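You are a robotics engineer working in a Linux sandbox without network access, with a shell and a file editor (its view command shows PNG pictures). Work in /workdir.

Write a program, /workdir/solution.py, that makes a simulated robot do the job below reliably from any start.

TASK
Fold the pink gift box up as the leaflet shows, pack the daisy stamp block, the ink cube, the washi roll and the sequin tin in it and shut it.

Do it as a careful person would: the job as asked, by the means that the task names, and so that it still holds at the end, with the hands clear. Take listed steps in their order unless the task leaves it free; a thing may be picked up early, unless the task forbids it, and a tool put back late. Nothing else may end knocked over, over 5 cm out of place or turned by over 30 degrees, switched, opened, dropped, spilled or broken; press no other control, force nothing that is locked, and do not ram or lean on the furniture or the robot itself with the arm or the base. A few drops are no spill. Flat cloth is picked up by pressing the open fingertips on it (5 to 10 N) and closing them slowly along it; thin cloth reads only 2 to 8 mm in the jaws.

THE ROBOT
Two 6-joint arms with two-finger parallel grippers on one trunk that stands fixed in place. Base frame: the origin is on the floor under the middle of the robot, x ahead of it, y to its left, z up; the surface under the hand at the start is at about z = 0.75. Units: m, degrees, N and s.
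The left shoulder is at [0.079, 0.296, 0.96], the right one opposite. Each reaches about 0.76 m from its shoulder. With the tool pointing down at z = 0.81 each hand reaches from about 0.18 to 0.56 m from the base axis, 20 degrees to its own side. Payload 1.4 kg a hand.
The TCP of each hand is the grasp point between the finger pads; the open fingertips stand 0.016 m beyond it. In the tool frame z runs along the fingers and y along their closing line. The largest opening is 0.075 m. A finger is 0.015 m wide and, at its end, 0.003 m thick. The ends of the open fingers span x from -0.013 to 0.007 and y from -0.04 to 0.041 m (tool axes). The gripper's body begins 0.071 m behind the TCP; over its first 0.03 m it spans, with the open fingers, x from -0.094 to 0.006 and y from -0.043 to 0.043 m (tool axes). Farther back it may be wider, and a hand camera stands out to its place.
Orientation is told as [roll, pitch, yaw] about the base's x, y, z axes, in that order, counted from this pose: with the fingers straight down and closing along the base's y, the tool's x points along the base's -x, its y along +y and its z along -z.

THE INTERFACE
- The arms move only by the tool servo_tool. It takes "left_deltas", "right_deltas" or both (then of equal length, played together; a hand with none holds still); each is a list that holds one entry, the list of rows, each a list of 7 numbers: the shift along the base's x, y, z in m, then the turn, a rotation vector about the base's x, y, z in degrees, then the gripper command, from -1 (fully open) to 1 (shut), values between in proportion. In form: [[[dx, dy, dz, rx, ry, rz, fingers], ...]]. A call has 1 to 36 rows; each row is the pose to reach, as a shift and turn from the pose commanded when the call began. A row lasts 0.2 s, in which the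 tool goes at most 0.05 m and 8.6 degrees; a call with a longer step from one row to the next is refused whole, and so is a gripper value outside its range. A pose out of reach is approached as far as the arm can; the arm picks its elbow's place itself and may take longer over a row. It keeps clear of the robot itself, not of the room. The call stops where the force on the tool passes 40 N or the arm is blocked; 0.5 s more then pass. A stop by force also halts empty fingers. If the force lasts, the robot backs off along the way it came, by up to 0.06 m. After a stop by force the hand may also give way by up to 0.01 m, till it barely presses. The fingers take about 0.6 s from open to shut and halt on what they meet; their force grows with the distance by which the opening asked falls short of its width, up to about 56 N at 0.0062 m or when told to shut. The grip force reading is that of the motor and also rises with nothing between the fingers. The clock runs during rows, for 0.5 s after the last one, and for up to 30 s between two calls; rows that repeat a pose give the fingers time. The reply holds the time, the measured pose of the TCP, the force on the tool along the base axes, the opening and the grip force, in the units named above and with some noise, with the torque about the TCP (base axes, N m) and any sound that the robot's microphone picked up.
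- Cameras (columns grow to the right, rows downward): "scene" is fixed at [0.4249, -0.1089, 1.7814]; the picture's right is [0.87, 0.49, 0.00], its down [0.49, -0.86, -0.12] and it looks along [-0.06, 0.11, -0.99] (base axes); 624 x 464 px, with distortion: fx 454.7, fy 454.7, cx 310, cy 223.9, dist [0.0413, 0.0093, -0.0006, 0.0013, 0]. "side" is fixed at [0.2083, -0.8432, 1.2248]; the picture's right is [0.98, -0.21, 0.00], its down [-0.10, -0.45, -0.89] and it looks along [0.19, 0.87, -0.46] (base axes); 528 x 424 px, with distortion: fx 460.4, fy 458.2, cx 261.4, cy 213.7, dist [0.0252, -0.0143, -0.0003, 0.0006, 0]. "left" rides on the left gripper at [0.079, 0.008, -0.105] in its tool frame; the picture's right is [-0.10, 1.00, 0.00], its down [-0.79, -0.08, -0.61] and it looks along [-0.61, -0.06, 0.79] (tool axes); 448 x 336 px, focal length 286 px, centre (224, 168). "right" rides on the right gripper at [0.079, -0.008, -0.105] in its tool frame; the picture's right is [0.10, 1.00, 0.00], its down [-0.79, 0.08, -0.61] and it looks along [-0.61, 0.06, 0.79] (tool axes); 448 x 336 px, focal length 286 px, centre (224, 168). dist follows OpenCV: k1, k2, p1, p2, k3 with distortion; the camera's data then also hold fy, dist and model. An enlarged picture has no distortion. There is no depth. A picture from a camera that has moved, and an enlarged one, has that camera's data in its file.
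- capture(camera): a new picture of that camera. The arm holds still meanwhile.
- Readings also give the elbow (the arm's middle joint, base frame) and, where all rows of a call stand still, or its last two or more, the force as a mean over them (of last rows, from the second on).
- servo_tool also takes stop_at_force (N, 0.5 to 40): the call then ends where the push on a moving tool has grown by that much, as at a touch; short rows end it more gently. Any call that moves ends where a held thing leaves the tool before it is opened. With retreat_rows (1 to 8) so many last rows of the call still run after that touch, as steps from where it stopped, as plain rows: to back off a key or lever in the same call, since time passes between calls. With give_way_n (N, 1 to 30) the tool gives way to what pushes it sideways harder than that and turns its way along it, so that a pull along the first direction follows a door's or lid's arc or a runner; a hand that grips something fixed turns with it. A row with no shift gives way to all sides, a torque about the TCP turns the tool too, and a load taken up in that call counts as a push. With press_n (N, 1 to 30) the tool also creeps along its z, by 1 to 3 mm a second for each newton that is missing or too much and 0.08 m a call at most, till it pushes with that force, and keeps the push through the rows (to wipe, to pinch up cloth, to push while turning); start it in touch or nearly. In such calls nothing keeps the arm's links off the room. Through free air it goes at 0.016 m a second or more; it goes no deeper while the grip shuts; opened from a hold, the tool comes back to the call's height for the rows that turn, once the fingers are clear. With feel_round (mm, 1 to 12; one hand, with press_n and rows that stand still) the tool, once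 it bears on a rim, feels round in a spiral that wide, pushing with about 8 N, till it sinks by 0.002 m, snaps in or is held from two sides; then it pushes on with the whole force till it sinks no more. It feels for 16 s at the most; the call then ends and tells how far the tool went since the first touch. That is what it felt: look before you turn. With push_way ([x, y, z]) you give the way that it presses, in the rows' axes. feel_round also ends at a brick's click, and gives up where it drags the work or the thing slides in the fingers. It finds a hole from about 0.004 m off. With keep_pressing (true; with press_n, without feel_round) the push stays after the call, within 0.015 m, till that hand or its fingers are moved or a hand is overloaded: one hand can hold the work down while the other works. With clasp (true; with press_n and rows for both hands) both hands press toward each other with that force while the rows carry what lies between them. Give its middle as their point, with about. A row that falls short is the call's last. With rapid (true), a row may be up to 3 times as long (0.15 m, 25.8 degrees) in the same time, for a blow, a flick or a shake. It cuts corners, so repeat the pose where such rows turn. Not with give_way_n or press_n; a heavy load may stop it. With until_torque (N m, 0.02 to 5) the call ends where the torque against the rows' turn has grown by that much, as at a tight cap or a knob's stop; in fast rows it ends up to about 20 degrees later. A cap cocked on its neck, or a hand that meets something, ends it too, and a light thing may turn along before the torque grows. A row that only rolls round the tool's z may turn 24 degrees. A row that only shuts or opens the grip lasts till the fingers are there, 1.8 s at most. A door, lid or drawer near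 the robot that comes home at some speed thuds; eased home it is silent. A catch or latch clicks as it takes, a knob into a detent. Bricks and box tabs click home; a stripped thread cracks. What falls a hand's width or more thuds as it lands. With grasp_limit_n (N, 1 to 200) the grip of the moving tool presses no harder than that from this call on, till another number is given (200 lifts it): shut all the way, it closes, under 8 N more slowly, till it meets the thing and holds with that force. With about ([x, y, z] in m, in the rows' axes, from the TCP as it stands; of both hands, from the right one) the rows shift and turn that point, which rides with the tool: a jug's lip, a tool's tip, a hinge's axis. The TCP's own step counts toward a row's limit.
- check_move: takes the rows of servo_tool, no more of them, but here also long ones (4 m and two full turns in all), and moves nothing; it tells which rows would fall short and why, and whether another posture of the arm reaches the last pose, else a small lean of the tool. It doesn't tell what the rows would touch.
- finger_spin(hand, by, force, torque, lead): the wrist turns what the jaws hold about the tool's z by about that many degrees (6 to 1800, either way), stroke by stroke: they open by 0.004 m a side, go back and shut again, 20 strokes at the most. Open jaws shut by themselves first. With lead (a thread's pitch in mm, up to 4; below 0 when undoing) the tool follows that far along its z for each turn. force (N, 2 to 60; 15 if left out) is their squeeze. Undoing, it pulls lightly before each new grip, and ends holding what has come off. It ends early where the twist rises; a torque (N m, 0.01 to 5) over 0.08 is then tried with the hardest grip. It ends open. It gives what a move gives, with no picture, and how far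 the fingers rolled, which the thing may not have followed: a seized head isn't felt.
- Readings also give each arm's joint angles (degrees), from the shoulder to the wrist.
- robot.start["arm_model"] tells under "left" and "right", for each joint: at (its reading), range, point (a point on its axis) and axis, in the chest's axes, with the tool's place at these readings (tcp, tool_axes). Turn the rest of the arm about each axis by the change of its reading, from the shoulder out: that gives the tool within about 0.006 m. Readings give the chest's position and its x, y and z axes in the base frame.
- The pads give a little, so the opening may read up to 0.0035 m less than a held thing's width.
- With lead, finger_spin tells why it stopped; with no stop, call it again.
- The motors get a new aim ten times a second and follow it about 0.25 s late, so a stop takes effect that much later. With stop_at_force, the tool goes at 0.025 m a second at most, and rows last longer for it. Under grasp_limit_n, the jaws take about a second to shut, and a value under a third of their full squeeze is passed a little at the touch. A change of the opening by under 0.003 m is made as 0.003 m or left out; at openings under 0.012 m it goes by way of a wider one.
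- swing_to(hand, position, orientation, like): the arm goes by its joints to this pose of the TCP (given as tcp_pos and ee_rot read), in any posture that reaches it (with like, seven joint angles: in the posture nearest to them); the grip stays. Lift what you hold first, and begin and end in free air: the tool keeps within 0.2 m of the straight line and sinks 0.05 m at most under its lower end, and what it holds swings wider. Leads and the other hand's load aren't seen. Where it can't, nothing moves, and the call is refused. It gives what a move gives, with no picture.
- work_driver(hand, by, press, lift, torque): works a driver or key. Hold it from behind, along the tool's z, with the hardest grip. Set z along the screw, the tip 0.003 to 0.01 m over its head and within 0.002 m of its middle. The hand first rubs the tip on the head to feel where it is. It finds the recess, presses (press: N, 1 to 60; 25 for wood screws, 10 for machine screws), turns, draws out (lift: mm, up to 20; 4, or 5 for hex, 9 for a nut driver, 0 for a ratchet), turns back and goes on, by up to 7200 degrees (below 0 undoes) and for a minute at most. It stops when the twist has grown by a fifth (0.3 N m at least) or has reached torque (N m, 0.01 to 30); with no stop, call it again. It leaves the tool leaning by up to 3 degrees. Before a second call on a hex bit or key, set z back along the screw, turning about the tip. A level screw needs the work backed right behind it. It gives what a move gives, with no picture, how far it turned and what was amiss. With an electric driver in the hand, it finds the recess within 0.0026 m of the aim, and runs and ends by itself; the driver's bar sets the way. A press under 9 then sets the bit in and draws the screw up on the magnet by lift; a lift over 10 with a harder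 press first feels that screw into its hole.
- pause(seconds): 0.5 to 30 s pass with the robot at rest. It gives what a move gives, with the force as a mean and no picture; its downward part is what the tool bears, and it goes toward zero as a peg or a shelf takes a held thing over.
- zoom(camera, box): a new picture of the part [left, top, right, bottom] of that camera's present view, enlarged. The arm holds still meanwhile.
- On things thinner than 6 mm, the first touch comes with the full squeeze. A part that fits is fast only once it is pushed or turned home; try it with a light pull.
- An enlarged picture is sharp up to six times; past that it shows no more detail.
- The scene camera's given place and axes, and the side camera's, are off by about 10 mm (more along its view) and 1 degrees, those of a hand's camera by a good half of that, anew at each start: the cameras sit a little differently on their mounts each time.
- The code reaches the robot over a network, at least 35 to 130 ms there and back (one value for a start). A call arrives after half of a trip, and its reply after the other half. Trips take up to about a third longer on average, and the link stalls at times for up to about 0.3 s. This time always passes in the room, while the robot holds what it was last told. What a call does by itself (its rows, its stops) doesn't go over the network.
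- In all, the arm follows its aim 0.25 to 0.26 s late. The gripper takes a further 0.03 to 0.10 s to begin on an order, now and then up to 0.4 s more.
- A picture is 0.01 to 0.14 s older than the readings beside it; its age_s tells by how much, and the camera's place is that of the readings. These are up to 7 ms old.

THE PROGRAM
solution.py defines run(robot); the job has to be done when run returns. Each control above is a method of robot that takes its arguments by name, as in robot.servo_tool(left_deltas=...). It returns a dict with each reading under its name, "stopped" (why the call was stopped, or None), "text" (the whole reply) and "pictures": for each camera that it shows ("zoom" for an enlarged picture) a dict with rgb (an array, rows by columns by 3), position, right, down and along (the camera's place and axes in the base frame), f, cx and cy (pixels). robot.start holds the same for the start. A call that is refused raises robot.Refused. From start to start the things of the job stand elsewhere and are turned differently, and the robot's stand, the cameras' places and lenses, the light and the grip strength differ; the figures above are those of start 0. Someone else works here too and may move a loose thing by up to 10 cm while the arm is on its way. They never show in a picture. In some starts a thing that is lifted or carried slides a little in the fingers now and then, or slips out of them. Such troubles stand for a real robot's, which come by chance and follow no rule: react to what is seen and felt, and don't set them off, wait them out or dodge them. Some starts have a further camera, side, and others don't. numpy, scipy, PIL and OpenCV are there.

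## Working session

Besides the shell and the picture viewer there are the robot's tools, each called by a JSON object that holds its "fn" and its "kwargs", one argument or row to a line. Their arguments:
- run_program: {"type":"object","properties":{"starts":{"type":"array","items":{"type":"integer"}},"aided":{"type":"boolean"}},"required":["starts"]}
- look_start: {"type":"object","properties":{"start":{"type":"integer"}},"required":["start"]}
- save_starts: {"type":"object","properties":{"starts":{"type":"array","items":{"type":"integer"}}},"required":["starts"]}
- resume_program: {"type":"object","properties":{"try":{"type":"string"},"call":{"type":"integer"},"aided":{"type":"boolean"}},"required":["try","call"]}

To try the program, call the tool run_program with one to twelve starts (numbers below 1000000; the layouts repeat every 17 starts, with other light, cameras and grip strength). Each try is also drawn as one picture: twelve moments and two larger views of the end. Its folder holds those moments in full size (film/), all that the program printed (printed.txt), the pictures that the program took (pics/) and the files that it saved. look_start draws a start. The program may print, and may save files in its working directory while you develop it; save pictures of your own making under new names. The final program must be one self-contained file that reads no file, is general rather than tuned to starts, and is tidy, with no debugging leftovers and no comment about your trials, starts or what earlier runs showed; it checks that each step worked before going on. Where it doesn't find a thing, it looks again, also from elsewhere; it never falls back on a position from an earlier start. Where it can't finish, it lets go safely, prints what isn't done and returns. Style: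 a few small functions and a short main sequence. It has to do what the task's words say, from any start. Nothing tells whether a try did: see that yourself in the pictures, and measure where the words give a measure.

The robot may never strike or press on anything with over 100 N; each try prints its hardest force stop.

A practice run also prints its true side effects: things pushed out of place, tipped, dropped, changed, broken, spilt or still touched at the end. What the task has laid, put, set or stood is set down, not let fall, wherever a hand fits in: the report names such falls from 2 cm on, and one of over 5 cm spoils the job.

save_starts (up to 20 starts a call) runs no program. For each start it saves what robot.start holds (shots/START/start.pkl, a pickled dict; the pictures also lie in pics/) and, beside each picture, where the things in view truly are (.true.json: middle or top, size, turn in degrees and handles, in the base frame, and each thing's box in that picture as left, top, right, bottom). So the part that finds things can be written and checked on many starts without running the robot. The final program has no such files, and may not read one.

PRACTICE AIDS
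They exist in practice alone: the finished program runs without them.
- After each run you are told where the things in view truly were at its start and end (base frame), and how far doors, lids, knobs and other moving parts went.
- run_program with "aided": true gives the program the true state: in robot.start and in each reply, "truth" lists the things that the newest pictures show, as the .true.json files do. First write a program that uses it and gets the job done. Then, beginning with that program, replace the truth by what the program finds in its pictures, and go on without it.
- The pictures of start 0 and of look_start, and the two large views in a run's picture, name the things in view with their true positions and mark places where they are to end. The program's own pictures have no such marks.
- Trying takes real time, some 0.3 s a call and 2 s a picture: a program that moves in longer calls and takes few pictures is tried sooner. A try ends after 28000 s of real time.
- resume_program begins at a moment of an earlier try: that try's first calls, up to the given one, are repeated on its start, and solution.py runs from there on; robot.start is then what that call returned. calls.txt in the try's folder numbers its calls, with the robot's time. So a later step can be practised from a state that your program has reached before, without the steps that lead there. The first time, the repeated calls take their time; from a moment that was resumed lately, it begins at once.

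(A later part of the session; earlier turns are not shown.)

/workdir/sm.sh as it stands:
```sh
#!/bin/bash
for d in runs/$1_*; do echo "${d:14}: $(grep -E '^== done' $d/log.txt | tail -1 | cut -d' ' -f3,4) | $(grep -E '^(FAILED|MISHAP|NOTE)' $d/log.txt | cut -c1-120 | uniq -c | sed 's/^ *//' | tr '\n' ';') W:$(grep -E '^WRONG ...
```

{"fn": "run_program", "kwargs": {
  "starts": [44,51,55,56,57,58,59,60,61,63,64,71],
  "aided": true
}}

```text
start 44: the program ran to its end; ended at 1574 s after 796 calls; force stops 0; side effects: none; picture: runs/112_start44/film.png
truly, at the start (base frame, m): pink gift box middle [0.477, -0.131, 0.751], turned 176.0 degrees; daisy stamp block middle [0.346, 0.18, 0.768], turned 109.0 degrees; pink gift box inside top [0.477, -0.133, 0.753], turned 176.0 degrees; ink cube middle [0.326, 0.258, 0.768], turned 99.0 degrees; washi roll middle [0.433, 0.203, 0.768], turned -75.0 degrees; sequin tin middle [0.413, 0.281, 0.767], turned 115.0 degrees; pink gift box right side middle [0.357, -0.123, 0.751], turned to 0.0 degrees (shut 90.0, open 0.0); pink gift box right front ear middle [0.365, -0.011, 0.751], turned to -0.0 degrees (shut 90.0, open 0.0); order board middle [0.38, 0.231, 0.754], turned 105.0 degrees; pink gift box right back ear middle [0.349, -0.233, 0.751], turned to 0.0 degrees (shut 90.0, open 0.0); pink gift box front wall middle [0.485, -0.021, 0.751], turned to -0.0 degrees (shut 90.0, open 0.0); pink gift box wall top middle [0.487, 0.006, 0.751], turned to -0.0 degrees (shut 90.0, open 0.0); pink gift box inner wall middle [0.489, 0.033, 0.751], turned to 0.0 degrees (shut 90.0, open 0.0); pink gift box back wall middle [0.469, -0.242, 0.751], turned to -0.0 degrees (shut 90.0, open 0.0); pink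 gift box right lid wing middle [0.351, -0.342, 0.751], turned to 0.0 degrees (shut 90.0, open 0.0); pink gift box left side middle [0.597, -0.14, 0.751], turned to 0.0 degrees (shut 90.0, open 0.0)
truly, at the end (base frame, m): pink gift box middle [0.368, -0.148, 0.752], turned 179.0 degrees; daisy stamp block middle [0.346, 0.18, 0.768], turned 109.0 degrees; pink gift box inside top [0.368, -0.15, 0.753], turned 179.0 degrees; ink cube middle [0.326, 0.258, 0.768], turned 99.0 degrees; washi roll middle [0.433, 0.203, 0.768], turned -75.0 degrees; sequin tin middle [0.413, 0.281, 0.767], turned 115.0 degrees; pink gift box lid flap middle [0.362, -0.465, 0.752], turned to 0.1 degrees (shut 90.0, open 0.0); pink gift box right lid wing middle [0.262, -0.365, 0.767], turned to 56.9 degrees (shut 90.0, open 0.0); pink gift box lid middle [0.364, -0.364, 0.751], turned to 0.0 degrees (shut 90.0, open 0.0); pink gift box left lid wing middle [0.455, -0.369, 0.77], turned to 94.0 degrees (shut 90.0, open 0.0); pink gift box right back ear middle [0.296, -0.23, 0.776], turned to 89.1 degrees (shut 90.0, open 0.0); order board middle [0.38, 0.231, 0.754], turned 105.0 degrees; pink gift box back wall middle [0.366, -0.259, 0.752], turned to -0.0 degrees (shut 90.0, open 0.0); pink gift box left back ear middle [0.436, -0.234, 0.776], turned to 87.3 degrees (shut 90.0, open 0.0)
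truly, parts that move: pink gift box right side turns from 90 (shut) to 0 (open) degrees: 0 at the start, 0 to 143 on the way, 88.7 at the end; pink gift box right front ear turns from 90 (shut) to 0 (open) degrees: -0 at the start, -19.5 to 145.6 on the way, 89.6 at the end; pink gift box right back ear turns from 90 (shut) to 0 (open) degrees: 0 at the start, -19.5 to 152 on the way, 89.1 at the end; pink gift box front wall turns from 90 (shut) to 0 (open) degrees: -0 at the start, -0.1 to 90.9 on the way, 89.5 at the end; pink gift box wall top turns from 90 (shut) to 0 (open) degrees: -0 at the start, -0 to 98.4 on the way, 79.9 at the end; pink gift box inner wall turns from 90 (shut) to 0 (open) degrees: 0 at the start, 0 to 110.6 on the way, 99.1 at the end; pink gift box back wall turns from 90 (shut) to 0 (open) degrees: -0 at the start, -0.6 to 0.2 on the way, -0 at the end; pink gift box right lid wing turns from 90 (shut) to 0 (open) degrees: 0 at the start, 0 to 112.5 on the way, 56.9 at the end

start 51: the program ran to its end; ended at 1615 s after 735 calls; force stops 0; side effects: none; picture: runs/112_start51/film.png
truly, at the start (base frame, m): pink gift box middle [0.388, -0.09, 0.751], turned 160.0 degrees; daisy stamp block middle [0.505, 0.271, 0.768], turned -105.0 degrees; pink gift box inside top [0.387, -0.091, 0.753], turned 160.0 degrees; ink cube middle [0.478, 0.195, 0.768], turned -115.0 degrees; washi roll middle [0.42, 0.301, 0.768], turned 71.0 degrees; sequin tin middle [0.393, 0.225, 0.767], turned -99.0 degrees; pink gift box right side middle [0.275, -0.047, 0.751], turned to 0.0 degrees (shut 90.0, open 0.0); pink gift box right back ear middle [0.236, -0.151, 0.751], turned to 0.0 degrees (shut 90.0, open 0.0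); pink gift box right front ear middle [0.314, 0.058, 0.751], turned to -0.0 degrees (shut 90.0, open 0.0); order board middle [0.449, 0.248, 0.754], turned -109.0 degrees; pink gift box back wall middle [0.349, -0.193, 0.751], turned to -0.0 degrees (shut 90.0, open 0.0); pink gift box front wall middle [0.426, 0.014, 0.751], turned to -0.0 degrees (shut 90.0, open 0.0); pink gift box wall top middle [0.436, 0.04, 0.751], turned to -0.0 degrees (shut 90.0, open 0.0); pink gift box inner wall middle [0.445, 0.065, 0.751], turned to 0.0 degrees (shut 90.0, open 0.0); pink gift box right lid wing middle [0.207, -0.257, 0.751], turned to 0.0 degrees (shut 90.0, open 0.0); pink gift box left side middle [0.501, -0.132, 0.751], turned to 0.0 degrees (shut 90.0, open 0.0)
truly, at the end (base frame, m): pink gift box middle [0.381, -0.131, 0.751], turned 179.0 degrees; daisy stamp block middle [0.342, -0.166, 0.763], turned 180.0 degrees; pink gift box inside top [0.381, -0.133, 0.753], turned 179.0 degrees; ink cube middle [0.42, -0.161, 0.763], turned -165.0 degrees; washi roll middle [0.343, -0.102, 0.763], turned -10.0 degrees; sequin tin middle [0.421, -0.105, 0.762], turned -159.0 degrees; pink gift box right back ear middle [0.311, -0.214, 0.776], turned to 89.4 degrees (shut 90.0, open 0.0); pink gift box back wall middle [0.38, -0.218, 0.776], turned to 87.9 degrees (shut 90.0, open 0.0); order board middle [0.449, 0.247, 0.754], turned -109.0 degrees; pink gift box left back ear middle [0.45, -0.215, 0.776], turned to 89.4 degrees (shut 90.0, open 0.0); pink gift box right lid wing middle [0.29, -0.134, 0.777], turned to 91.6 degrees (shut 90.0, open 0.0)
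truly, parts that move: pink gift box right side turns from 90 (shut) to 0 (open) degrees: 0 at the start, 0 to 143.6 on the way, 89.6 at the end; pink gift box right back ear turns from 90 (shut) to 0 (open) degrees: 0 at the start, -21.1 to 150.9 on the way, 89.4 at the end; pink gift box right front ear turns from 90 (shut) to 0 (open) degrees: -0 at the start, -21.1 to 148.8 on the way, 89.6 at the end; pink gift box back wall turns from 90 (shut) to 0 (open) degrees: -0 at the start, -0.3 to 90.5 on the way, 87.9 at the end; pink gift box front wall turns from 90 (shut) to 0 (open) degrees: -0 at the start, -0.1 to 90.8 on the way, 89.4 at the end; pink gift box wall top turns from 90 (shut) to 0 (open) degrees: -0 at the start, -0 to 98.4 on the way, 91.7 at the end; pink gift box inner wall turns from 90 (shut) to 0 (open) degrees: 0 at the start, -1 to 108.8 on the way, 87.4 at the end; pink gift box right lid wing turns from 90 (shut) to 0 (open) degrees: 0 at the start, 0 to 153.4 on the way, 91.6 at the end

start 55: the program ran to its end; ended at 1003 s after 466 calls; force stops 1, the hardest at 40 N; side effects: none; picture: runs/112_start55/film.png
truly, at the start (base frame, m): pink gift box middle [0.431, -0.19, 0.751], turned 141.0 degrees; daisy stamp block middle [0.361, 0.151, 0.768], turned 20.0 degrees; pink gift box inside top [0.43, -0.191, 0.753], turned 141.0 degrees; ink cube middle [0.438, 0.173, 0.768], turned 10.0 degrees; washi roll middle [0.386, 0.065, 0.768], turned -164.0 degrees; sequin tin middle [0.463, 0.087, 0.767], turned 26.0 degrees; pink gift box right side middle [0.338, -0.113, 0.751], turned to 0.0 degrees (shut 90.0, open 0.0); pink gift box right back ear middle [0.268, -0.198, 0.751], turned to 0.0 degrees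 (shut 90.0, open 0.0); pink gift box right front ear middle [0.41, -0.026, 0.751], turned to -0.0 degrees (shut 90.0, open 0.0); pink gift box back wall middle [0.361, -0.275, 0.751], turned to -0.0 degrees (shut 90.0, open 0.0); pink gift box right lid wing middle [0.206, -0.289, 0.751], turned to 0.0 degrees (shut 90.0, open 0.0); pink gift box front wall middle [0.502, -0.104, 0.751], turned to -0.0 degrees (shut 90.0, open 0.0); pink gift box wall top middle [0.519, -0.083, 0.751], turned to -0.0 degrees (shut 90.0, open 0.0); pink gift box lid middle [0.294, -0.357, 0.751], turned to -0.0 degrees (shut 90.0, open 0.0); pink gift box inner wall middle [0.536, -0.062, 0.751], turned to -0.0 degrees (shut 90.0, open 0.0); pink gift box left side middle [0.524, -0.266, 0.751], turned to 0.0 degrees (shut 90.0, open 0.0)
truly, at the end (base frame, m): pink gift box middle [0.385, -0.222, 0.751], turned 169.0 degrees; daisy stamp block middle [0.361, 0.151, 0.768], turned 20.0 degrees; pink gift box inside top [0.384, -0.224, 0.753], turned 169.0 degrees; ink cube middle [0.438, 0.173, 0.768], turned 10.0 degrees; washi roll middle [0.386, 0.065, 0.768], turned -164.0 degrees; sequin tin middle [0.463, 0.087, 0.767], turned 26.0 degrees; pink gift box lid flap middle [0.323, -0.534, 0.752], turned to 0.0 degrees (shut 90.0, open 0.0); pink gift box right lid wing middle [0.233, -0.416, 0.752], turned to 0.0 degrees (shut 90.0, open 0.0); pink gift box lid middle [0.342, -0.435, 0.752], turned to -0.1 degrees (shut 90.0, open 0.0); pink gift box right back ear middle [0.265, -0.311, 0.775], turned to -0.4 degrees (shut 90.0, open 0.0); pink gift box left lid wing middle [0.45, -0.459, 0.752], turned to 0.0 degrees (shut 90.0, open 0.0); pink gift box back wall middle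 [0.363, -0.331, 0.752], turned to 0.1 degrees (shut 90.0, open 0.0); pink gift box left back ear middle [0.462, -0.35, 0.775], turned to -5.7 degrees (shut 90.0, open 0.0); pink gift box right side middle [0.287, -0.203, 0.775], turned to 82.5 degrees (shut 90.0, open 0.0); pink gift box left side middle [0.481, -0.242, 0.776], turned to 85.0 degrees (shut 90.0, open 0.0)
truly, parts that move: pink gift box right side turns from 90 (shut) to 0 (open) degrees: 0 at the start, 0 to 139 on the way, 82.5 at the end; pink gift box right back ear turns from 90 (shut) to 0 (open) degrees: 0 at the start, -9.3 to 0.1 on the way, -0.4 at the end; pink gift box right front ear turns from 90 (shut) to 0 (open) degrees: -0 at the start, -9.3 to 0.1 on the way, -0.4 at the end; pink gift box back wall turns from 90 (shut) to 0 (open) degrees: -0 at the start, -0.1 to 0.1 on the way, 0.1 at the end; pink gift box right lid wing turns from 90 (shut) to 0 (open) degrees: 0 at the start, 0 to 0 on the way, 0 at the end; pink gift box front wall turns from 90 (shut) to 0 (open) degrees: -0 at the start, -0 to 0.2 on the way, 0.1 at the end; pink gift box wall top turns from 90 (shut) to 0 (open) degrees: -0 at the start, -0 to -0 on the way, -0 at the end; pink gift box lid turns from 90 (shut) to 0 (open) degrees: -0 at the start, -0.1 to -0 on the way, -0.1 at the end

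start 56: the program ran to its end; ended at 1518 s after 673 calls; force stops 0; side effects: none; picture: runs/112_start56/film.png
truly, at the start (base frame, m): pink gift box middle [0.486, -0.206, 0.751], turned 171.0 degrees; daisy stamp block middle [0.509, 0.186, 0.768], turned 39.0 degrees; pink gift box inside top [0.486, -0.208, 0.753], turned 171.0 degrees; ink cube middle [0.574, 0.232, 0.768], turned 29.0 degrees; washi roll middle [0.561, 0.113, 0.768], turned -145.0 degrees; sequin tin middle [0.626, 0.159, 0.767], turned 45.0 degrees; pink gift box right front ear middle [0.384, -0.077, 0.751], turned to -0.0 degrees (shut 90.0, open 0.0); pink gift box right side middle [0.367, -0.188, 0.751], turned to 0.0 degrees (shut 90.0, open 0.0); order board middle [0.568, 0.172, 0.754], turned 35.0 degrees; pink gift box front wall middle [0.503, -0.097, 0.751], turned to -0.0 degrees (shut 90.0, open 0.0); pink gift box wall top middle [0.507, -0.07, 0.751], turned to -0.0 degrees (shut 90.0, open 0.0); pink gift box right back ear middle [0.351, -0.297, 0.751], turned to 0.0 degrees (shut 90.0, open 0.0); pink gift box inner wall middle [0.511, -0.043, 0.751], turned to 0.0 degrees (shut 90.0, open 0.0); pink gift box back wall middle [0.47, -0.316, 0.751], turned to -0.0 degrees (shut 90.0, open 0.0); pink gift box right lid wing middle [0.344, -0.407, 0.751], turned to 0.0 degrees (shut 90.0, open 0.0); pink gift box left front ear middle [0.622, -0.113, 0.751], turned to -0.0 degrees (shut 90.0, open 0.0)
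truly, at the end (base frame, m): pink gift box middle [0.392, -0.139, 0.751], turned -179.0 degrees; daisy stamp block middle [0.352, -0.174, 0.763], turned 1.0 degrees; pink gift box inside top [0.392, -0.141, 0.753], turned -179.0 degrees; ink cube middle [0.431, -0.165, 0.763], turned 31.0 degrees; washi roll middle [0.352, -0.114, 0.763], turned 158.0 degrees; sequin tin middle [0.433, -0.114, 0.762], turned -3.0 degrees; pink gift box right back ear middle [0.323, -0.224, 0.776], turned to 89.4 degrees (shut 90.0, open 0.0); pink gift box back wall middle [0.393, -0.227, 0.776], turned to 87.5 degrees (shut 90.0, open 0.0); pink gift box left back ear middle [0.462, -0.222, 0.775], turned to 89.5 degrees (shut 90.0, open 0.0); pink gift box right lid wing middle [0.301, -0.145, 0.778], turned to 94.0 degrees (shut 90.0, open 0.0); pink gift box right side middle [0.295, -0.141, 0.776], turned to 89.8 degrees (shut 90.0, open 0.0); pink gift box lid middle [0.392, -0.146, 0.796], turned to 94.8 degrees (shut 90.0, open 0.0)
truly, parts that move: pink gift box right front ear turns from 90 (shut) to 0 (open) degrees: -0 at the start, -27.9 to 150.5 on the way, 89.6 at the end; pink gift box right side turns from 90 (shut) to 0 (open) degrees: 0 at the start, 0 to 146.4 on the way, 89.8 at the end; pink gift box front wall turns from 90 (shut) to 0 (open) degrees: -0 at the start, -0.1 to 90.6 on the way, 89.4 at the end; pink gift box wall top turns from 90 (shut) to 0 (open) degrees: -0 at the start, -0 to 98.6 on the way, 94.7 at the end; pink gift box right back ear turns from 90 (shut) to 0 (open) degrees: 0 at the start, -27.9 to 152.4 on the way, 89.4 at the end; pink gift box inner wall turns from 90 (shut) to 0 (open) degrees: 0 at the start, -0.8 to 109.3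 on the way, 84.4 at the end; pink gift box back wall turns from 90 (shut) to 0 (open) degrees: -0 at the start, -0.2 to 90.5 on the way, 87.5 at the end; pink gift box right lid wing turns from 90 (shut) to 0 (open) degrees: 0 at the start, 0 to 157.8 on the way, 94 at the end

start 57: the program ran to its end; ended at 816 s after 323 calls; force stops 0; side effects: none; picture: runs/112_start57/film.png
truly, at the start (base frame, m): pink gift box middle [0.411, -0.119, 0.751], turned -171.0 degrees; daisy stamp block middle [0.35, 0.221, 0.768], turned 65.0 degrees; pink gift box inside top [0.411, -0.121, 0.753], turned -171.0 degrees; ink cube middle [0.389, 0.291, 0.768], turned 55.0 degrees; washi roll middle [0.428, 0.177, 0.768], turned -119.0 degrees; sequin tin middle [0.467, 0.247, 0.767], turned 71.0 degrees; pink gift box right side middle [0.292, -0.138, 0.751], turned to 0.0 degrees (shut 90.0, open 0.0); pink gift box right front ear middle [0.274, -0.027, 0.751], turned to -0.0 degrees (shut 90.0, open 0.0); pink gift box front wall middle [0.394, -0.009, 0.751], turned to -0.0 degrees (shut 90.0, open 0.0); pink gift box wall top middle [0.389, 0.018, 0.751], turned to -0.0 degrees (shut 90.0, open 0.0); pink gift box inner wall middle [0.385, 0.044, 0.751], turned to 0.0 degrees (shut 90.0, open 0.0); pink gift box right back ear middle [0.309, -0.247, 0.751], turned to 0.0 degrees (shut 90.0, open 0.0); pink gift box back wall middle [0.428, -0.228, 0.751], turned to -0.0 degrees (shut 90.0, open 0.0); pink gift box left side middle [0.53, -0.1, 0.751], turned to 0.0 degrees (shut 90.0, open 0.0); pink gift box left front ear middle [0.512, 0.011, 0.751], turned to -0.0 degrees (shut 90.0, open 0.0); pink gift box left back ear middle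 [0.547, -0.209, 0.751], turned to 0.0 degrees (shut 90.0, open 0.0)
truly, at the end (base frame, m): pink gift box middle [0.382, -0.224, 0.752], turned 169.0 degrees; daisy stamp block middle [0.35, 0.221, 0.768], turned 65.0 degrees; pink gift box inside top [0.382, -0.226, 0.753], turned 169.0 degrees; ink cube middle [0.389, 0.291, 0.768], turned 55.0 degrees; washi roll middle [0.428, 0.177, 0.768], turned -119.0 degrees; sequin tin middle [0.467, 0.247, 0.767], turned 71.0 degrees; pink gift box lid flap middle [0.322, -0.536, 0.752], turned to 0.0 degrees (shut 90.0, open 0.0); pink gift box right lid wing middle [0.232, -0.419, 0.752], turned to 0.0 degrees (shut 90.0, open 0.0); pink gift box lid middle [0.341, -0.437, 0.751], turned to 0.0 degrees (shut 90.0, open 0.0); pink gift box left lid wing middle [0.449, -0.461, 0.752], turned to 0.0 degrees (shut 90.0, open 0.0); pink gift box right back ear middle [0.296, -0.292, 0.778], turned to 89.9 degrees (shut 90.0, open 0.0); pink gift box back wall middle [0.361, -0.333, 0.752], turned to -0.0 degrees (shut 90.0, open 0.0); pink gift box left back ear middle [0.436, -0.321, 0.778], turned to 86.3 degrees (shut 90.0, open 0.0); pink gift box right side middle [0.286, -0.205, 0.776], turned to 85.3 degrees (shut 90.0, open 0.0); order board middle [0.409, 0.234, 0.754], turned 61.0 degrees; pink gift box left side middle [0.479, -0.243, 0.776], turned to 85.4 degrees (shut 90.0, open 0.0)
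truly, parts that move: pink gift box right side turns from 90 (shut) to 0 (open) degrees: 0 at the start, 0 to 144 on the way, 85.3 at the end; pink gift box right front ear turns from 90 (shut) to 0 (open) degrees: -0 at the start, -22.1 to 150.1 on the way, 89.4 at the end; pink gift box front wall turns from 90 (shut) to 0 (open) degrees: -0 at the start, -0.1 to 0.1 on the way, -0 at the end; pink gift box wall top turns from 90 (shut) to 0 (open) degrees: -0 at the start, -0 to 0.4 on the way, 0 at the end; pink gift box inner wall turns from 90 (shut) to 0 (open) degrees: 0 at the start, 0 to 0.1 on the way, 0.1 at the end; pink gift box right back ear turns from 90 (shut) to 0 (open) degrees: 0 at the start, -22.1 to 151.1 on the way, 89.9 at the end; pink gift box back wall turns from 90 (shut) to 0 (open) degrees: -0 at the start, -0.3 to 0.2 on the way, -0 at the end; pink gift box left side turns from 90 (shut) to 0 (open) degrees: 0 at the start, 0 to 142.5 on the way, 85.4 at the end

start 58: the program ran to its end; ended at 1491 s after 659 calls; force stops 0; side effects: none; picture: runs/112_start58/film.png
truly, at the start (base frame, m): pink gift box middle [0.435, -0.115, 0.751], turned 172.0 degrees; daisy stamp block middle [0.45, 0.257, 0.768], turned -80.0 degrees; pink gift box inside top [0.435, -0.117, 0.753], turned 172.0 degrees; ink cube middle [0.459, 0.177, 0.768], turned -90.0 degrees; washi roll middle [0.36, 0.247, 0.768], turned 96.0 degrees; sequin tin middle [0.369, 0.167, 0.767], turned -74.0 degrees; pink gift box right side middle [0.315, -0.098, 0.751], turned to 0.0 degrees (shut 90.0, open 0.0); order board middle [0.409, 0.212, 0.754], turned -84.0 degrees; pink gift box right front ear middle [0.332, 0.013,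 0.751], turned to -0.0 degrees (shut 90.0, open 0.0); pink gift box right back ear middle [0.3, -0.207, 0.751], turned to 0.0 degrees (shut 90.0, open 0.0); pink gift box front wall middle [0.451, -0.006, 0.751], turned to -0.0 degrees (shut 90.0, open 0.0); pink gift box back wall middle [0.419, -0.225, 0.751], turned to -0.0 degrees (shut 90.0, open 0.0); pink gift box wall top middle [0.455, 0.021, 0.751], turned to -0.0 degrees (shut 90.0, open 0.0); pink gift box inner wall middle [0.459, 0.048, 0.751], turned to 0.0 degrees (shut 90.0, open 0.0); pink gift box right lid wing middle [0.293, -0.316, 0.751], turned to 0.0 degrees (shut 90.0, open 0.0); pink gift box left side middle [0.554, -0.133, 0.751], turned to 0.0 degrees (shut 90.0, open 0.0)
truly, at the end (base frame, m): pink gift box middle [0.37, -0.145, 0.751], turned -178.0 degrees; daisy stamp block middle [0.331, -0.176, 0.763], turned -178.0 degrees; pink gift box inside top [0.37, -0.146, 0.753], turned -178.0 degrees; ink cube middle [0.409, -0.169, 0.763], turned -162.0 degrees; washi roll middle [0.329, -0.115, 0.763], turned 27.0 degrees; sequin tin middle [0.408, -0.112, 0.762], turned -132.0 degrees; pink gift box right back ear middle [0.303, -0.23, 0.776], turned to 89.4 degrees (shut 90.0, open 0.0); pink gift box back wall middle [0.373, -0.232, 0.776], turned to 87.6 degrees (shut 90.0, open 0.0); order board middle [0.41, 0.211, 0.754], turned -83.0 degrees; pink gift box left back ear middle [0.442, -0.226, 0.776], turned to 89.4 degrees (shut 90.0, open 0.0); pink gift box right lid wing middle [0.279, -0.152, 0.777], turned to 93.4 degrees (shut 90.0, open 0.0); pink gift box right side middle [0.273, -0.148, 0.776], turned to 89.6 degrees (shut 90.0, open 0.0)
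truly, parts that move: pink gift box right side turns from 90 (shut) to 0 (open) degrees: 0 at the start, 0 to 140 on the way, 89.6 at the end; pink gift box right front ear turns from 90 (shut) to 0 (open) degrees: -0 at the start, -11.4 to 152.8 on the way, 89.6 at the end; pink gift box right back ear turns from 90 (shut) to 0 (open) degrees: 0 at the start, -11.3 to 150.1 on the way, 89.4 at the end; pink gift box front wall turns from 90 (shut) to 0 (open) degrees: -0 at the start, -0.1 to 91.2 on the way, 89.4 at the end; pink gift box back wall turns from 90 (shut) to 0 (open) degrees: -0 at the start, -0.3 to 90.5 on the way, 87.6 at the end; pink gift box wall top turns from 90 (shut) to 0 (open) degrees: -0 at the start, -0 to 96.4 on the way, 89.4 at the end; pink gift box inner wall turns from 90 (shut) to 0 (open) degrees: 0 at the start, 0 to 110.1 on the way, 89.8 at the end; pink gift box right lid wing turns from 90 (shut) to 0 (open) degrees: 0 at the start, 0 to 156.6 on the way, 93.4 at the end

start 59: the program ran to its end; ended at 1656 s after 759 calls; force stops 0; side effects: none; picture: runs/112_start59/film.png
truly, at the start (base frame, m): pink gift box middle [0.367, -0.228, 0.751], turned 179.0 degrees; daisy stamp block middle [0.442, 0.105, 0.768], turned -127.0 degrees; pink gift box inside top [0.367, -0.23, 0.753], turned 179.0 degrees; ink cube middle [0.39, 0.044, 0.768], turned -137.0 degrees; washi roll middle [0.374, 0.164, 0.768], turned 49.0 degrees; sequin tin middle [0.322, 0.103, 0.767], turned -121.0 degrees; order board middle [0.382, 0.104, 0.754], turned -131.0 degrees; pink gift box right side middle [0.247, -0.225, 0.751], turned to 0.0 degrees (shut 90.0, open 0.0); pink gift box front wall middle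 [0.37, -0.117, 0.751], turned to -0.0 degrees (shut 90.0, open 0.0); pink gift box wall top middle [0.37, -0.09, 0.751], turned to -0.0 degrees (shut 90.0, open 0.0); pink gift box right front ear middle [0.249, -0.113, 0.751], turned to -0.0 degrees (shut 90.0, open 0.0); pink gift box back wall middle [0.365, -0.339, 0.751], turned to -0.0 degrees (shut 90.0, open 0.0); pink gift box inner wall middle [0.371, -0.063, 0.751], turned to 0.0 degrees (shut 90.0, open 0.0); pink gift box left side middle [0.488, -0.231, 0.751], turned to 0.0 degrees (shut 90.0, open 0.0); pink gift box right back ear middle [0.245, -0.336, 0.751], turned to 0.0 degrees (shut 90.0, open 0.0); pink gift box left front ear middle [0.49, -0.118, 0.751], turned to -0.0 degrees (shut 90.0, open 0.0)
truly, at the end (base frame, m): pink gift box middle [0.377, -0.142, 0.751], turned -177.0 degrees; daisy stamp block middle [0.342, -0.174, 0.763], turned -177.0 degrees; pink gift box inside top [0.377, -0.143, 0.753], turned -177.0 degrees; ink cube middle [0.418, -0.166, 0.763], turned -148.0 degrees; washi roll middle [0.338, -0.11, 0.763], turned -3.0 degrees; sequin tin middle [0.417, -0.107, 0.762], turned -151.0 degrees; pink gift box right back ear middle [0.312, -0.229, 0.776], turned to 89.4 degrees (shut 90.0, open 0.0); pink gift box back wall middle [0.381, -0.229, 0.776], turned to 87.5 degrees (shut 90.0, open 0.0); pink gift box left back ear middle [0.451, -0.222, 0.776], turned to 89.4 degrees (shut 90.0, open 0.0); pink gift box right lid wing middle [0.286, -0.151, 0.777], turned to 92.8 degrees (shut 90.0, open 0.0); pink gift box right side middle [0.281, -0.147, 0.776], turned to 89.7 degrees (shut 90.0, open 0.0); pink gift box lid middle [0.377, -0.149, 0.796], turned to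 94.8 degrees (shut 90.0, open 0.0); gift box leaflet middle [0.628, -0.328, 0.883], turned -88.0 degrees
truly, parts that move: pink gift box right side turns from 90 (shut) to 0 (open) degrees: 0 at the start, 0 to 144.1 on the way, 89.7 at the end; pink gift box front wall turns from 90 (shut) to 0 (open) degrees: -0 at the start, -0.1 to 90.6 on the way, 89.4 at the end; pink gift box wall top turns from 90 (shut) to 0 (open) degrees: -0 at the start, -0 to 98.4 on the way, 94.3 at the end; pink gift box right front ear turns from 90 (shut) to 0 (open) degrees: -0 at the start, -22.5 to 149.6 on the way, 89.6 at the end; pink gift box back wall turns from 90 (shut) to 0 (open) degrees: -0 at the start, -0.5 to 90.5 on the way, 87.5 at the end; pink gift box inner wall turns from 90 (shut) to 0 (open) degrees: 0 at the start, -0.1 to 109.7 on the way, 84.9 at the end; pink gift box left side turns from 90 (shut) to 0 (open) degrees: 0 at the start, 0 to 145.8 on the way, 89.9 at the end; pink gift box right back ear turns from 90 (shut) to 0 (open) degrees: 0 at the start, -22.5 to 149.5 on the way, 89.4 at the end

start 60: the program ran to its end; ended at 1503 s after 668 calls; force stops 0; side effects: none; picture: runs/112_start60/film.png
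truly, at the start (base frame, m): pink gift box middle [0.398, -0.153, 0.751], turned -177.0 degrees; daisy stamp block middle [0.499, 0.195, 0.768], turned -88.0 degrees; pink gift box inside top [0.398, -0.155, 0.753], turned -177.0 degrees; ink cube middle [0.497, 0.115, 0.768], turned -98.0 degrees; washi roll middle [0.409, 0.198, 0.768], turned 88.0 degrees; sequin tin middle [0.407, 0.118, 0.767], turned -82.0 degrees; pink gift box right side middle [0.278, -0.16, 0.751], turned to 0.0 degrees (shut 90.0, open 0.0); pink gift box right front ear middle [0.272, -0.047, 0.751], turned to -0.0 degrees (shut 90.0, open 0.0); pink gift box front wall middle [0.392, -0.043, 0.751], turned to -0.0 degrees (shut 90.0, open 0.0); pink gift box right back ear middle [0.284, -0.27, 0.751], turned to 0.0 degrees (shut 90.0, open 0.0); pink gift box wall top middle [0.391, -0.015, 0.751], turned to -0.0 degrees (shut 90.0, open 0.0); pink gift box back wall middle [0.404, -0.264, 0.751], turned to -0.0 degrees (shut 90.0, open 0.0); pink gift box inner wall middle [0.389, 0.012, 0.751], turned to 0.0 degrees (shut 90.0, open 0.0); pink gift box left side middle [0.519, -0.147, 0.751], turned to 0.0 degrees (shut 90.0, open 0.0); pink gift box left front ear middle [0.513, -0.035, 0.751], turned to -0.0 degrees (shut 90.0, open 0.0); pink gift box right lid wing middle [0.3, -0.378, 0.751], turned to 0.0 degrees (shut 90.0, open 0.0)
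truly, at the end (base frame, m): pink gift box middle [0.385, -0.157, 0.751], turned -178.0 degrees; daisy stamp block middle [0.349, -0.19, 0.763], turned -162.0 degrees; pink gift box inside top [0.385, -0.159, 0.753], turned -178.0 degrees; ink cube middle [0.428, -0.185, 0.763], turned -177.0 degrees; washi roll middle [0.346, -0.126, 0.763], turned 30.0 degrees; sequin tin middle [0.424, -0.129, 0.762], turned -120.0 degrees; pink gift box right back ear middle [0.318, -0.243, 0.776], turned to 89.4 degrees (shut 90.0, open 0.0); pink gift box back wall middle [0.388, -0.245, 0.776], turned to 87.5 degrees (shut 90.0, open 0.0); pink gift box left back ear middle [0.457, -0.238, 0.775], turned to 89.4 degrees (shut 90.0, open 0.0); pink gift box right lid wing middle [0.294, -0.165, 0.777], turned to 93.4 degrees (shut 90.0, open 0.0); pink gift box right side middle [0.288, -0.161, 0.776], turned to 89.6 degrees (shut 90.0, open 0.0); pink gift box lid middle [0.385, -0.164, 0.796], turned to 94.8 degrees (shut 90.0, open 0.0)
truly, parts that move: pink gift box right side turns from 90 (shut) to 0 (open) degrees: 0 at the start, 0 to 144.3 on the way, 89.6 at the end; pink gift box right front ear turns from 90 (shut) to 0 (open) degrees: -0 at the start, -23.1 to 151.3 on the way, 89.6 at the end; pink gift box front wall turns from 90 (shut) to 0 (open) degrees: -0 at the start, -0.1 to 90.7 on the way, 89.4 at the end; pink gift box right back ear turns from 90 (shut) to 0 (open) degrees: 0 at the start, -23.1 to 150.4 on the way, 89.4 at the end; pink gift box wall top turns from 90 (shut) to 0 (open) degrees: -0 at the start, -0 to 98.5 on the way, 92.9 at the end; pink gift box back wall turns from 90 (shut) to 0 (open) degrees: -0 at the start, -0.3 to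 90.5 on the way, 87.5 at the end; pink gift box inner wall turns from 90 (shut) to 0 (open) degrees: 0 at the start, -0.1 to 107 on the way, 86.2 at the end; pink gift box left side turns from 90 (shut) to 0 (open) degrees: 0 at the start, 0 to 145 on the way, 90.2 at the end

start 61: the program ran to its end; ended at 628 s after 273 calls; force stops 0; side effects: none; picture: runs/112_start61/film.png
truly, at the start (base frame, m): pink gift box middle [0.477, -0.131, 0.751], turned 176.0 degrees; daisy stamp block middle [0.346, 0.18, 0.768], turned 109.0 degrees; pink gift box inside top [0.477, -0.133, 0.753], turned 176.0 degrees; ink cube middle [0.326, 0.258, 0.768], turned 99.0 degrees; washi roll middle [0.433, 0.203, 0.768], turned -75.0 degrees; sequin tin middle [0.413, 0.281, 0.767], turned 115.0 degrees; pink gift box right front ear middle [0.365, -0.011, 0.751], turned to -0.0 degrees (shut 90.0, open 0.0); pink gift box right side middle [0.357, -0.123, 0.751], turned to 0.0 degrees (shut 90.0, open 0.0); order board middle [0.38, 0.231, 0.754], turned 105.0 degrees; pink gift box right back ear middle [0.349, -0.233, 0.751], turned to 0.0 degrees (shut 90.0, open 0.0); pink gift box front wall middle [0.485, -0.021, 0.751], turned to -0.0 degrees (shut 90.0, open 0.0); pink gift box wall top middle [0.487, 0.006, 0.751], turned to -0.0 degrees (shut 90.0, open 0.0); pink gift box inner wall middle [0.489, 0.033, 0.751], turned to 0.0 degrees (shut 90.0, open 0.0); pink gift box back wall middle [0.469, -0.242, 0.751], turned to -0.0 degrees (shut 90.0, open 0.0); pink gift box right lid wing middle [0.351, -0.342, 0.751], turned to 0.0 degrees (shut 90.0, open 0.0); pink gift box left front ear middle [0.605, -0.028, 0.751], turned to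 -0.0 degrees (shut 90.0, open 0.0)
truly, at the end (base frame, m): pink gift box middle [0.382, -0.202, 0.752], turned 169.0 degrees; daisy stamp block middle [0.346, 0.18, 0.768], turned 109.0 degrees; pink gift box inside top [0.381, -0.203, 0.753], turned 169.0 degrees; ink cube middle [0.326, 0.258, 0.768], turned 99.0 degrees; washi roll middle [0.433, 0.203, 0.768], turned -75.0 degrees; sequin tin middle [0.413, 0.281, 0.767], turned 115.0 degrees; pink gift box lid flap middle [0.32, -0.513, 0.752], turned to 0.0 degrees (shut 90.0, open 0.0); pink gift box right lid wing middle [0.23, -0.395, 0.752], turned to 0.0 degrees (shut 90.0, open 0.0); pink gift box lid middle [0.34, -0.414, 0.751], turned to 0.1 degrees (shut 90.0, open 0.0); pink gift box left lid wing middle [0.447, -0.438, 0.752], turned to 0.0 degrees (shut 90.0, open 0.0); pink gift box right back ear middle [0.29, -0.266, 0.782], turned to 94.3 degrees (shut 90.0, open 0.0); pink gift box back wall middle [0.36, -0.31, 0.752], turned to -0.1 degrees (shut 90.0, open 0.0); pink gift box left back ear middle [0.464, -0.329, 0.775], turned to -19.5 degrees (shut 90.0, open 0.0); order board middle [0.38, 0.231, 0.754], turned 105.0 degrees; pink gift box right side middle [0.28, -0.181, 0.775], turned to 73.7 degrees (shut 90.0, open 0.0)
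truly, parts that move: pink gift box right front ear turns from 90 (shut) to 0 (open) degrees: -0 at the start, -0 to -0 on the way, -0 at the end; pink gift box right side turns from 90 (shut) to 0 (open) degrees: 0 at the start, 0 to 125.2 on the way, 73.7 at the end; pink gift box right back ear turns from 90 (shut) to 0 (open) degrees: 0 at the start, 0 to 158.5 on the way, 94.3 at the end; pink gift box front wall turns from 90 (shut) to 0 (open) degrees: -0 at the start, -0.1 to 0.2 on the way, 0 at the end; pink gift box wall top turns from 90 (shut) to 0 (open) degrees: -0 at the start, -0 to 0.4 on the way, 0.4 at the end; pink gift box inner wall turns from 90 (shut) to 0 (open) degrees: 0 at the start, 0 to 0 on the way, -0 at the end; pink gift box back wall turns from 90 (shut) to 0 (open) degrees: -0 at the start, -0.2 to 0.1 on the way, -0.1 at the end; pink gift box right lid wing turns from 90 (shut) to 0 (open) degrees: 0 at the start, 0 to 0 on the way, 0 at the end

start 63: the program ran to its end; ended at 758 s after 310 calls; force stops 0; side effects: none; picture: runs/112_start63/film.png
truly, at the start (base frame, m): pink gift box middle [0.429, -0.187, 0.751], turned -170.0 degrees; daisy stamp block middle [0.428, 0.106, 0.768], turned 84.0 degrees; pink gift box inside top [0.429, -0.189, 0.753], turned -170.0 degrees; ink cube middle [0.442, 0.184, 0.768], turned 74.0 degrees; washi roll middle [0.517, 0.09, 0.768], turned -100.0 degrees; sequin tin middle [0.531, 0.169, 0.767], turned 90.0 degrees; pink gift box right front ear middle [0.291, -0.097, 0.751], turned to -0.0 degrees (shut 90.0, open 0.0); pink gift box right side middle [0.31, -0.208, 0.751], turned to 0.0 degrees (shut 90.0, open 0.0); pink gift box front wall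 middle [0.41, -0.078, 0.751], turned to -0.0 degrees (shut 90.0, open 0.0); pink gift box wall top middle [0.405, -0.051, 0.751], turned to -0.0 degrees (shut 90.0, open 0.0); pink gift box inner wall middle [0.401, -0.025, 0.751], turned to 0.0 degrees (shut 90.0, open 0.0); pink gift box right back ear middle [0.329, -0.316, 0.751], turned to 0.0 degrees (shut 90.0, open 0.0); pink gift box back wall middle [0.448, -0.296, 0.751], turned to -0.0 degrees (shut 90.0, open 0.0); pink gift box left front ear middle [0.528, -0.056, 0.751], turned to -0.0 degrees (shut 90.0, open 0.0); pink gift box left side middle [0.548, -0.166, 0.751], turned to 0.0 degrees (shut 90.0, open 0.0); pink gift box right lid wing middle [0.358, -0.422, 0.751], turned to 0.0 degrees (shut 90.0, open 0.0)
truly, at the end (base frame, m): pink gift box middle [0.385, -0.227, 0.752], turned 169.0 degrees; daisy stamp block middle [0.428, 0.106, 0.768], turned 84.0 degrees; pink gift box inside top [0.385, -0.229, 0.753], turned 169.0 degrees; ink cube middle [0.442, 0.184, 0.768], turned 74.0 degrees; washi roll middle [0.517, 0.09, 0.768], turned -100.0 degrees; sequin tin middle [0.531, 0.169, 0.767], turned 90.0 degrees; pink gift box lid flap middle [0.325, -0.539, 0.752], turned to 0.0 degrees (shut 90.0, open 0.0); pink gift box right lid wing middle [0.235, -0.422, 0.752], turned to 0.0 degrees (shut 90.0, open 0.0); pink gift box lid middle [0.344, -0.439, 0.751], turned to 0.0 degrees (shut 90.0, open 0.0); pink gift box right back ear middle [0.299, -0.296, 0.777], turned to 89.2 degrees (shut 90.0, open 0.0); pink gift box left lid wing middle [0.452, -0.463, 0.752], turned to 0.0 degrees (shut 90.0, open 0.0); pink gift box back wall middle [0.364, -0.336, 0.752], turned to -0.0 degrees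 (shut 90.0, open 0.0); pink gift box left back ear middle [0.439, -0.324, 0.778], turned to 86.4 degrees (shut 90.0, open 0.0); pink gift box right side middle [0.288, -0.208, 0.776], turned to 85.9 degrees (shut 90.0, open 0.0); pink gift box left side middle [0.482, -0.246, 0.776], turned to 84.7 degrees (shut 90.0, open 0.0); pink gift box right front ear middle [0.333, -0.132, 0.778], turned to 90.6 degrees (shut 90.0, open 0.0)
truly, parts that move: pink gift box right front ear turns from 90 (shut) to 0 (open) degrees: -0 at the start, -20.8 to 151.3 on the way, 90.6 at the end; pink gift box right side turns from 90 (shut) to 0 (open) degrees: 0 at the start, 0 to 143.5 on the way, 85.9 at the end; pink gift box front wall turns from 90 (shut) to 0 (open) degrees: -0 at the start, -0.1 to 0.1 on the way, -0 at the end; pink gift box wall top turns from 90 (shut) to 0 (open) degrees: -0 at the start, -0 to 0.4 on the way, 0.4 at the end; pink gift box inner wall turns from 90 (shut) to 0 (open) degrees: 0 at the start, 0 to 0 on the way, -0 at the end; pink gift box right back ear turns from 90 (shut) to 0 (open) degrees: 0 at the start, -20.8 to 150 on the way, 89.2 at the end; pink gift box back wall turns from 90 (shut) to 0 (open) degrees: -0 at the start, -0.2 to 0.1 on the way, -0 at the end; pink gift box left front ear turns from 90 (shut) to 0 (open) degrees: -0 at the start, -14.9 to 0.4 on the way, 0.4 at the end

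start 64: the program ran to its end; ended at 1660 s after 766 calls; force stops 1, the hardest at 40 N; side effects: none; picture: runs/112_start64/film.png
truly, at the start (base frame, m): pink gift box middle [0.449, -0.085, 0.751], turned 168.0 degrees; daisy stamp block middle [0.365, 0.349, 0.768], turned -26.0 degrees; pink gift box inside top [0.448, -0.086, 0.753], turned 168.0 degrees; ink cube middle [0.434, 0.309, 0.768], turned -36.0 degrees; washi roll middle [0.32, 0.272, 0.768], turned 150.0 degrees; sequin tin middle [0.389, 0.231, 0.767], turned -20.0 degrees; order board middle [0.377, 0.29, 0.754], turned -30.0 degrees; pink gift box right side middle [0.331, -0.059, 0.751], turned to 0.0 degrees (shut 90.0, open 0.0); pink gift box right front ear middle [0.355, 0.05, 0.751], turned to -0.0 degrees (shut 90.0, open 0.0); pink gift box right back ear middle [0.308, -0.167, 0.751], turned to 0.0 degrees (shut 90.0, open 0.0); pink gift box front wall middle [0.472, 0.023, 0.751], turned to -0.0 degrees (shut 90.0, open 0.0); pink gift box wall top middle [0.478, 0.05, 0.751], turned to -0.0 degrees (shut 90.0, open 0.0); pink gift box back wall middle [0.425, -0.193, 0.751], turned to -0.0 degrees (shut 90.0, open 0.0); pink gift box inner wall middle [0.484, 0.077, 0.751], turned to -0.0 degrees (shut 90.0, open 0.0); pink gift box right lid wing middle [0.294, -0.276, 0.751], turned to 0.0 degrees (shut 90.0, open 0.0); pink gift box lid middle [0.403, -0.296, 0.751], turned to 0.0 degrees (shut 90.0, open 0.0)
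truly, at the end (base frame, m): pink gift box middle [0.377, -0.144, 0.751], turned -179.0 degrees; daisy stamp block middle [0.339, -0.17, 0.763], turned -88.0 degrees; pink gift box inside top [0.377, -0.146, 0.753], turned -179.0 degrees; ink cube middle [0.418, -0.167, 0.763], turned -74.0 degrees; washi roll middle [0.338, -0.099, 0.763], turned 75.0 degrees; sequin tin middle [0.417, -0.105, 0.762], turned -75.0 degrees; order board middle [0.377, 0.29, 0.754], turned -31.0 degrees; pink gift box right back ear middle [0.309, -0.228, 0.776], turned to 89.4 degrees (shut 90.0, open 0.0); pink gift box back wall middle [0.378, -0.232, 0.776], turned to 87.5 degrees (shut 90.0, open 0.0); pink gift box left back ear middle [0.448, -0.226, 0.776], turned to 89.4 degrees (shut 90.0, open 0.0); pink gift box right lid wing middle [0.286, -0.15, 0.777], turned to 93.4 degrees (shut 90.0, open 0.0); pink gift box right side middle [0.28, -0.145, 0.776], turned to 89.6 degrees (shut 90.0, open 0.0)
truly, parts that move: pink gift box right side turns from 90 (shut) to 0 (open) degrees: 0 at the start, 0 to 142.9 on the way, 89.6 at the end; pink gift box right front ear turns from 90 (shut) to 0 (open) degrees: -0 at the start, -19.2 to 144 on the way, 89.6 at the end; pink gift box right back ear turns from 90 (shut) to 0 (open) degrees: 0 at the start, -19.2 to 153.4 on the way, 89.4 at the end; pink gift box front wall turns from 90 (shut) to 0 (open) degrees: -0 at the start, -0.1 to 90.8 on the way, 89.4 at the end; pink gift box wall top turns from 90 (shut) to 0 (open) degrees: -0 at the start, -0 to 98.4 on the way, 89.4 at the end; pink gift box back wall turns from 90 (shut) to 0 (open) degrees: -0 at the start, -0.4 to 90.5 on the way, 87.5 at the end; pink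 gift box inner wall turns from 90 (shut) to 0 (open) degrees: -0 at the start, -0 to 111 on the way, 89.7 at the end; pink gift box right lid wing turns from 90 (shut) to 0 (open) degrees: 0 at the start, 0 to 156.6 on the way, 93.4 at the end

start 71: the program ran to its end; ended at 1808 s after 801 calls; force stops 0; side effects: none; picture: runs/112_start71/film.png
truly, at the start (base frame, m): pink gift box middle [0.552, -0.21, 0.751], turned 159.0 degrees; daisy stamp block middle [0.492, 0.154, 0.768], turned -45.0 degrees; pink gift box inside top [0.551, -0.212, 0.753], turned 159.0 degrees; ink cube middle [0.544, 0.093, 0.768], turned -55.0 degrees; washi roll middle [0.424, 0.095, 0.768], turned 131.0 degrees; sequin tin middle [0.476, 0.034, 0.767], turned -39.0 degrees; pink gift box right side middle [0.439, -0.167, 0.751], turned to 0.0 degrees (shut 90.0, open 0.0); pink gift box right back ear middle [0.4, -0.27, 0.751], turned to 0.0 degrees (shut 90.0, open 0.0); pink gift box right front ear middle [0.479, -0.062, 0.751], turned to -0.0 degrees (shut 90.0, open 0.0); pink gift box right lid wing middle [0.37, -0.375, 0.751], turned to 0.0 degrees (shut 90.0, open 0.0); order board middle [0.484, 0.094, 0.754], turned -49.0 degrees; pink gift box back wall middle [0.512, -0.313, 0.751], turned to -0.0 degrees (shut 90.0, open 0.0); pink gift box front wall middle [0.591, -0.106, 0.751], turned to -0.0 degrees (shut 90.0, open 0.0); pink gift box lid middle [0.475, -0.412, 0.751], turned to 0.0 degrees (shut 90.0, open 0.0); pink gift box wall top middle [0.601, -0.081, 0.751], turned to -0.0 degrees (shut 90.0, open 0.0); pink gift box inner wall middle [0.611, -0.056, 0.751], turned to 0.0 degrees (shut 90.0, open 0.0)
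truly, at the end (base frame, m): pink gift box middle [0.416, -0.144, 0.751], turned -178.0 degrees; daisy stamp block middle [0.378, -0.183, 0.763], turned -58.0 degrees; pink gift box inside top [0.416, -0.146, 0.753], turned -178.0 degrees; ink cube middle [0.457, -0.175, 0.763], turned -72.0 degrees; washi roll middle [0.375, -0.126, 0.763], turned 82.0 degrees; sequin tin middle [0.455, -0.122, 0.762], turned -75.0 degrees; pink gift box right back ear middle [0.349, -0.23, 0.776], turned to 89.4 degrees (shut 90.0, open 0.0); pink gift box back wall middle [0.419, -0.231, 0.776], turned to 87.5 degrees (shut 90.0, open 0.0); pink gift box right lid wing middle [0.325, -0.152, 0.778], turned to 94.5 degrees (shut 90.0, open 0.0); pink gift box left back ear middle [0.488, -0.225, 0.775], turned to 89.5 degrees (shut 90.0, open 0.0); pink gift box right side middle [0.319, -0.147, 0.776], turned to 89.6 degrees (shut 90.0, open 0.0); pink gift box lid middle [0.416, -0.151, 0.796], turned to 94.8 degrees (shut 90.0, open 0.0)
truly, parts that move: pink gift box right side turns from 90 (shut) to 0 (open) degrees: 0 at the start, 0 to 143.3 on the way, 89.6 at the end; pink gift box right back ear turns from 90 (shut) to 0 (open) degrees: 0 at the start, -20.3 to 149.3 on the way, 89.4 at the end; pink gift box right front ear turns from 90 (shut) to 0 (open) degrees: -0 at the start, -20.3 to 151.5 on the way, 89.6 at the end; pink gift box right lid wing turns from 90 (shut) to 0 (open) degrees: 0 at the start, 0 to 158.5 on the way, 94.5 at the end; pink gift box back wall turns from 90 (shut) to 0 (open) degrees: -0 at the start, -0.3 to 90.5 on the way, 87.5 at the end; pink gift box front wall turns from 90 (shut) to 0 (open) degrees: -0 at the start, -0.1 to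 90.8 on the way, 89.4 at the end; pink gift box lid turns from 90 (shut) to 0 (open) degrees: 0 at the start, -0.5 to 94.8 on the way, 94.8 at the end; pink gift box wall top turns from 90 (shut) to 0 (open) degrees: -0 at the start, -0 to 98.5 on the way, 92.5 at the end
```

```bash
cd /workdir && ./sm.sh 112
```

```text
44: 3 fold_front | 2 MISHAP the near wing would not stand up |  the right hand could not bear down ['stroke', 'prise', 'press'];1 MISHAP the near wing would not stand up |  the right hand could not bear down ['coax', 'prise', 'press'];4 MISHAP the near wing would not stand up |  the right hand could not bear down ['stroke', 'press'];1 MISHAP the near wing would not stand up |  the right arm was held up ['stroke', 'go', 'play'];4 MISHAP the near wing would not stand up |  the right hand could not bear down ['lay_over', 'press'];1 FAILED fold_lid_flaps Stuck('the near wing would not stand up') ; W:
51: 7 shut_lid |  W:
55: 0 prepare | 1 MISHAP the near side would not stand up |  the right arm was held up ['stroke', 'prise', 'go', 'play'];1 MISHAP the near side would not stand up |  the right arm was held up ['stroke', 'go', 'play'];1 MISHAP the near side would not stand up |  the right arm was held up ['lay_over', 'play'];1 FAILED fold_sides Stuck('the near side would not stand up') ; W:
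56: 7 shut_lid |  W:
57: 1 fold_sides | 1 FAILED fold_ears Stuck('the far front ear would not stay in') ; W:far front ear,far front ear,far front ear,far front ear,
58: 7 shut_lid |  W:place,back,
59: 7 shut_lid |  W:near front ear,
60: 7 shut_lid |  W:
61: 1 fold_sides | 1 FAILED fold_ears Stuck('the near back ear would not stay in') ; W:far side,near side,near back ear,near side,near back ear,near side,near back ear,near side,near back ear,near side,
63: 1 fold_sides | 1 FAILED fold_ears Stuck('the near front ear would not stay in') ; W:near front ear,near front ear,near front ear,near front ear,
64: 7 shut_lid | 1 MISHAP the far side would not stand up |  the right arm was held up ['lay_over', 'play']; W:far side,
71: 7 shut_lid |  W:top,lid,back,
```

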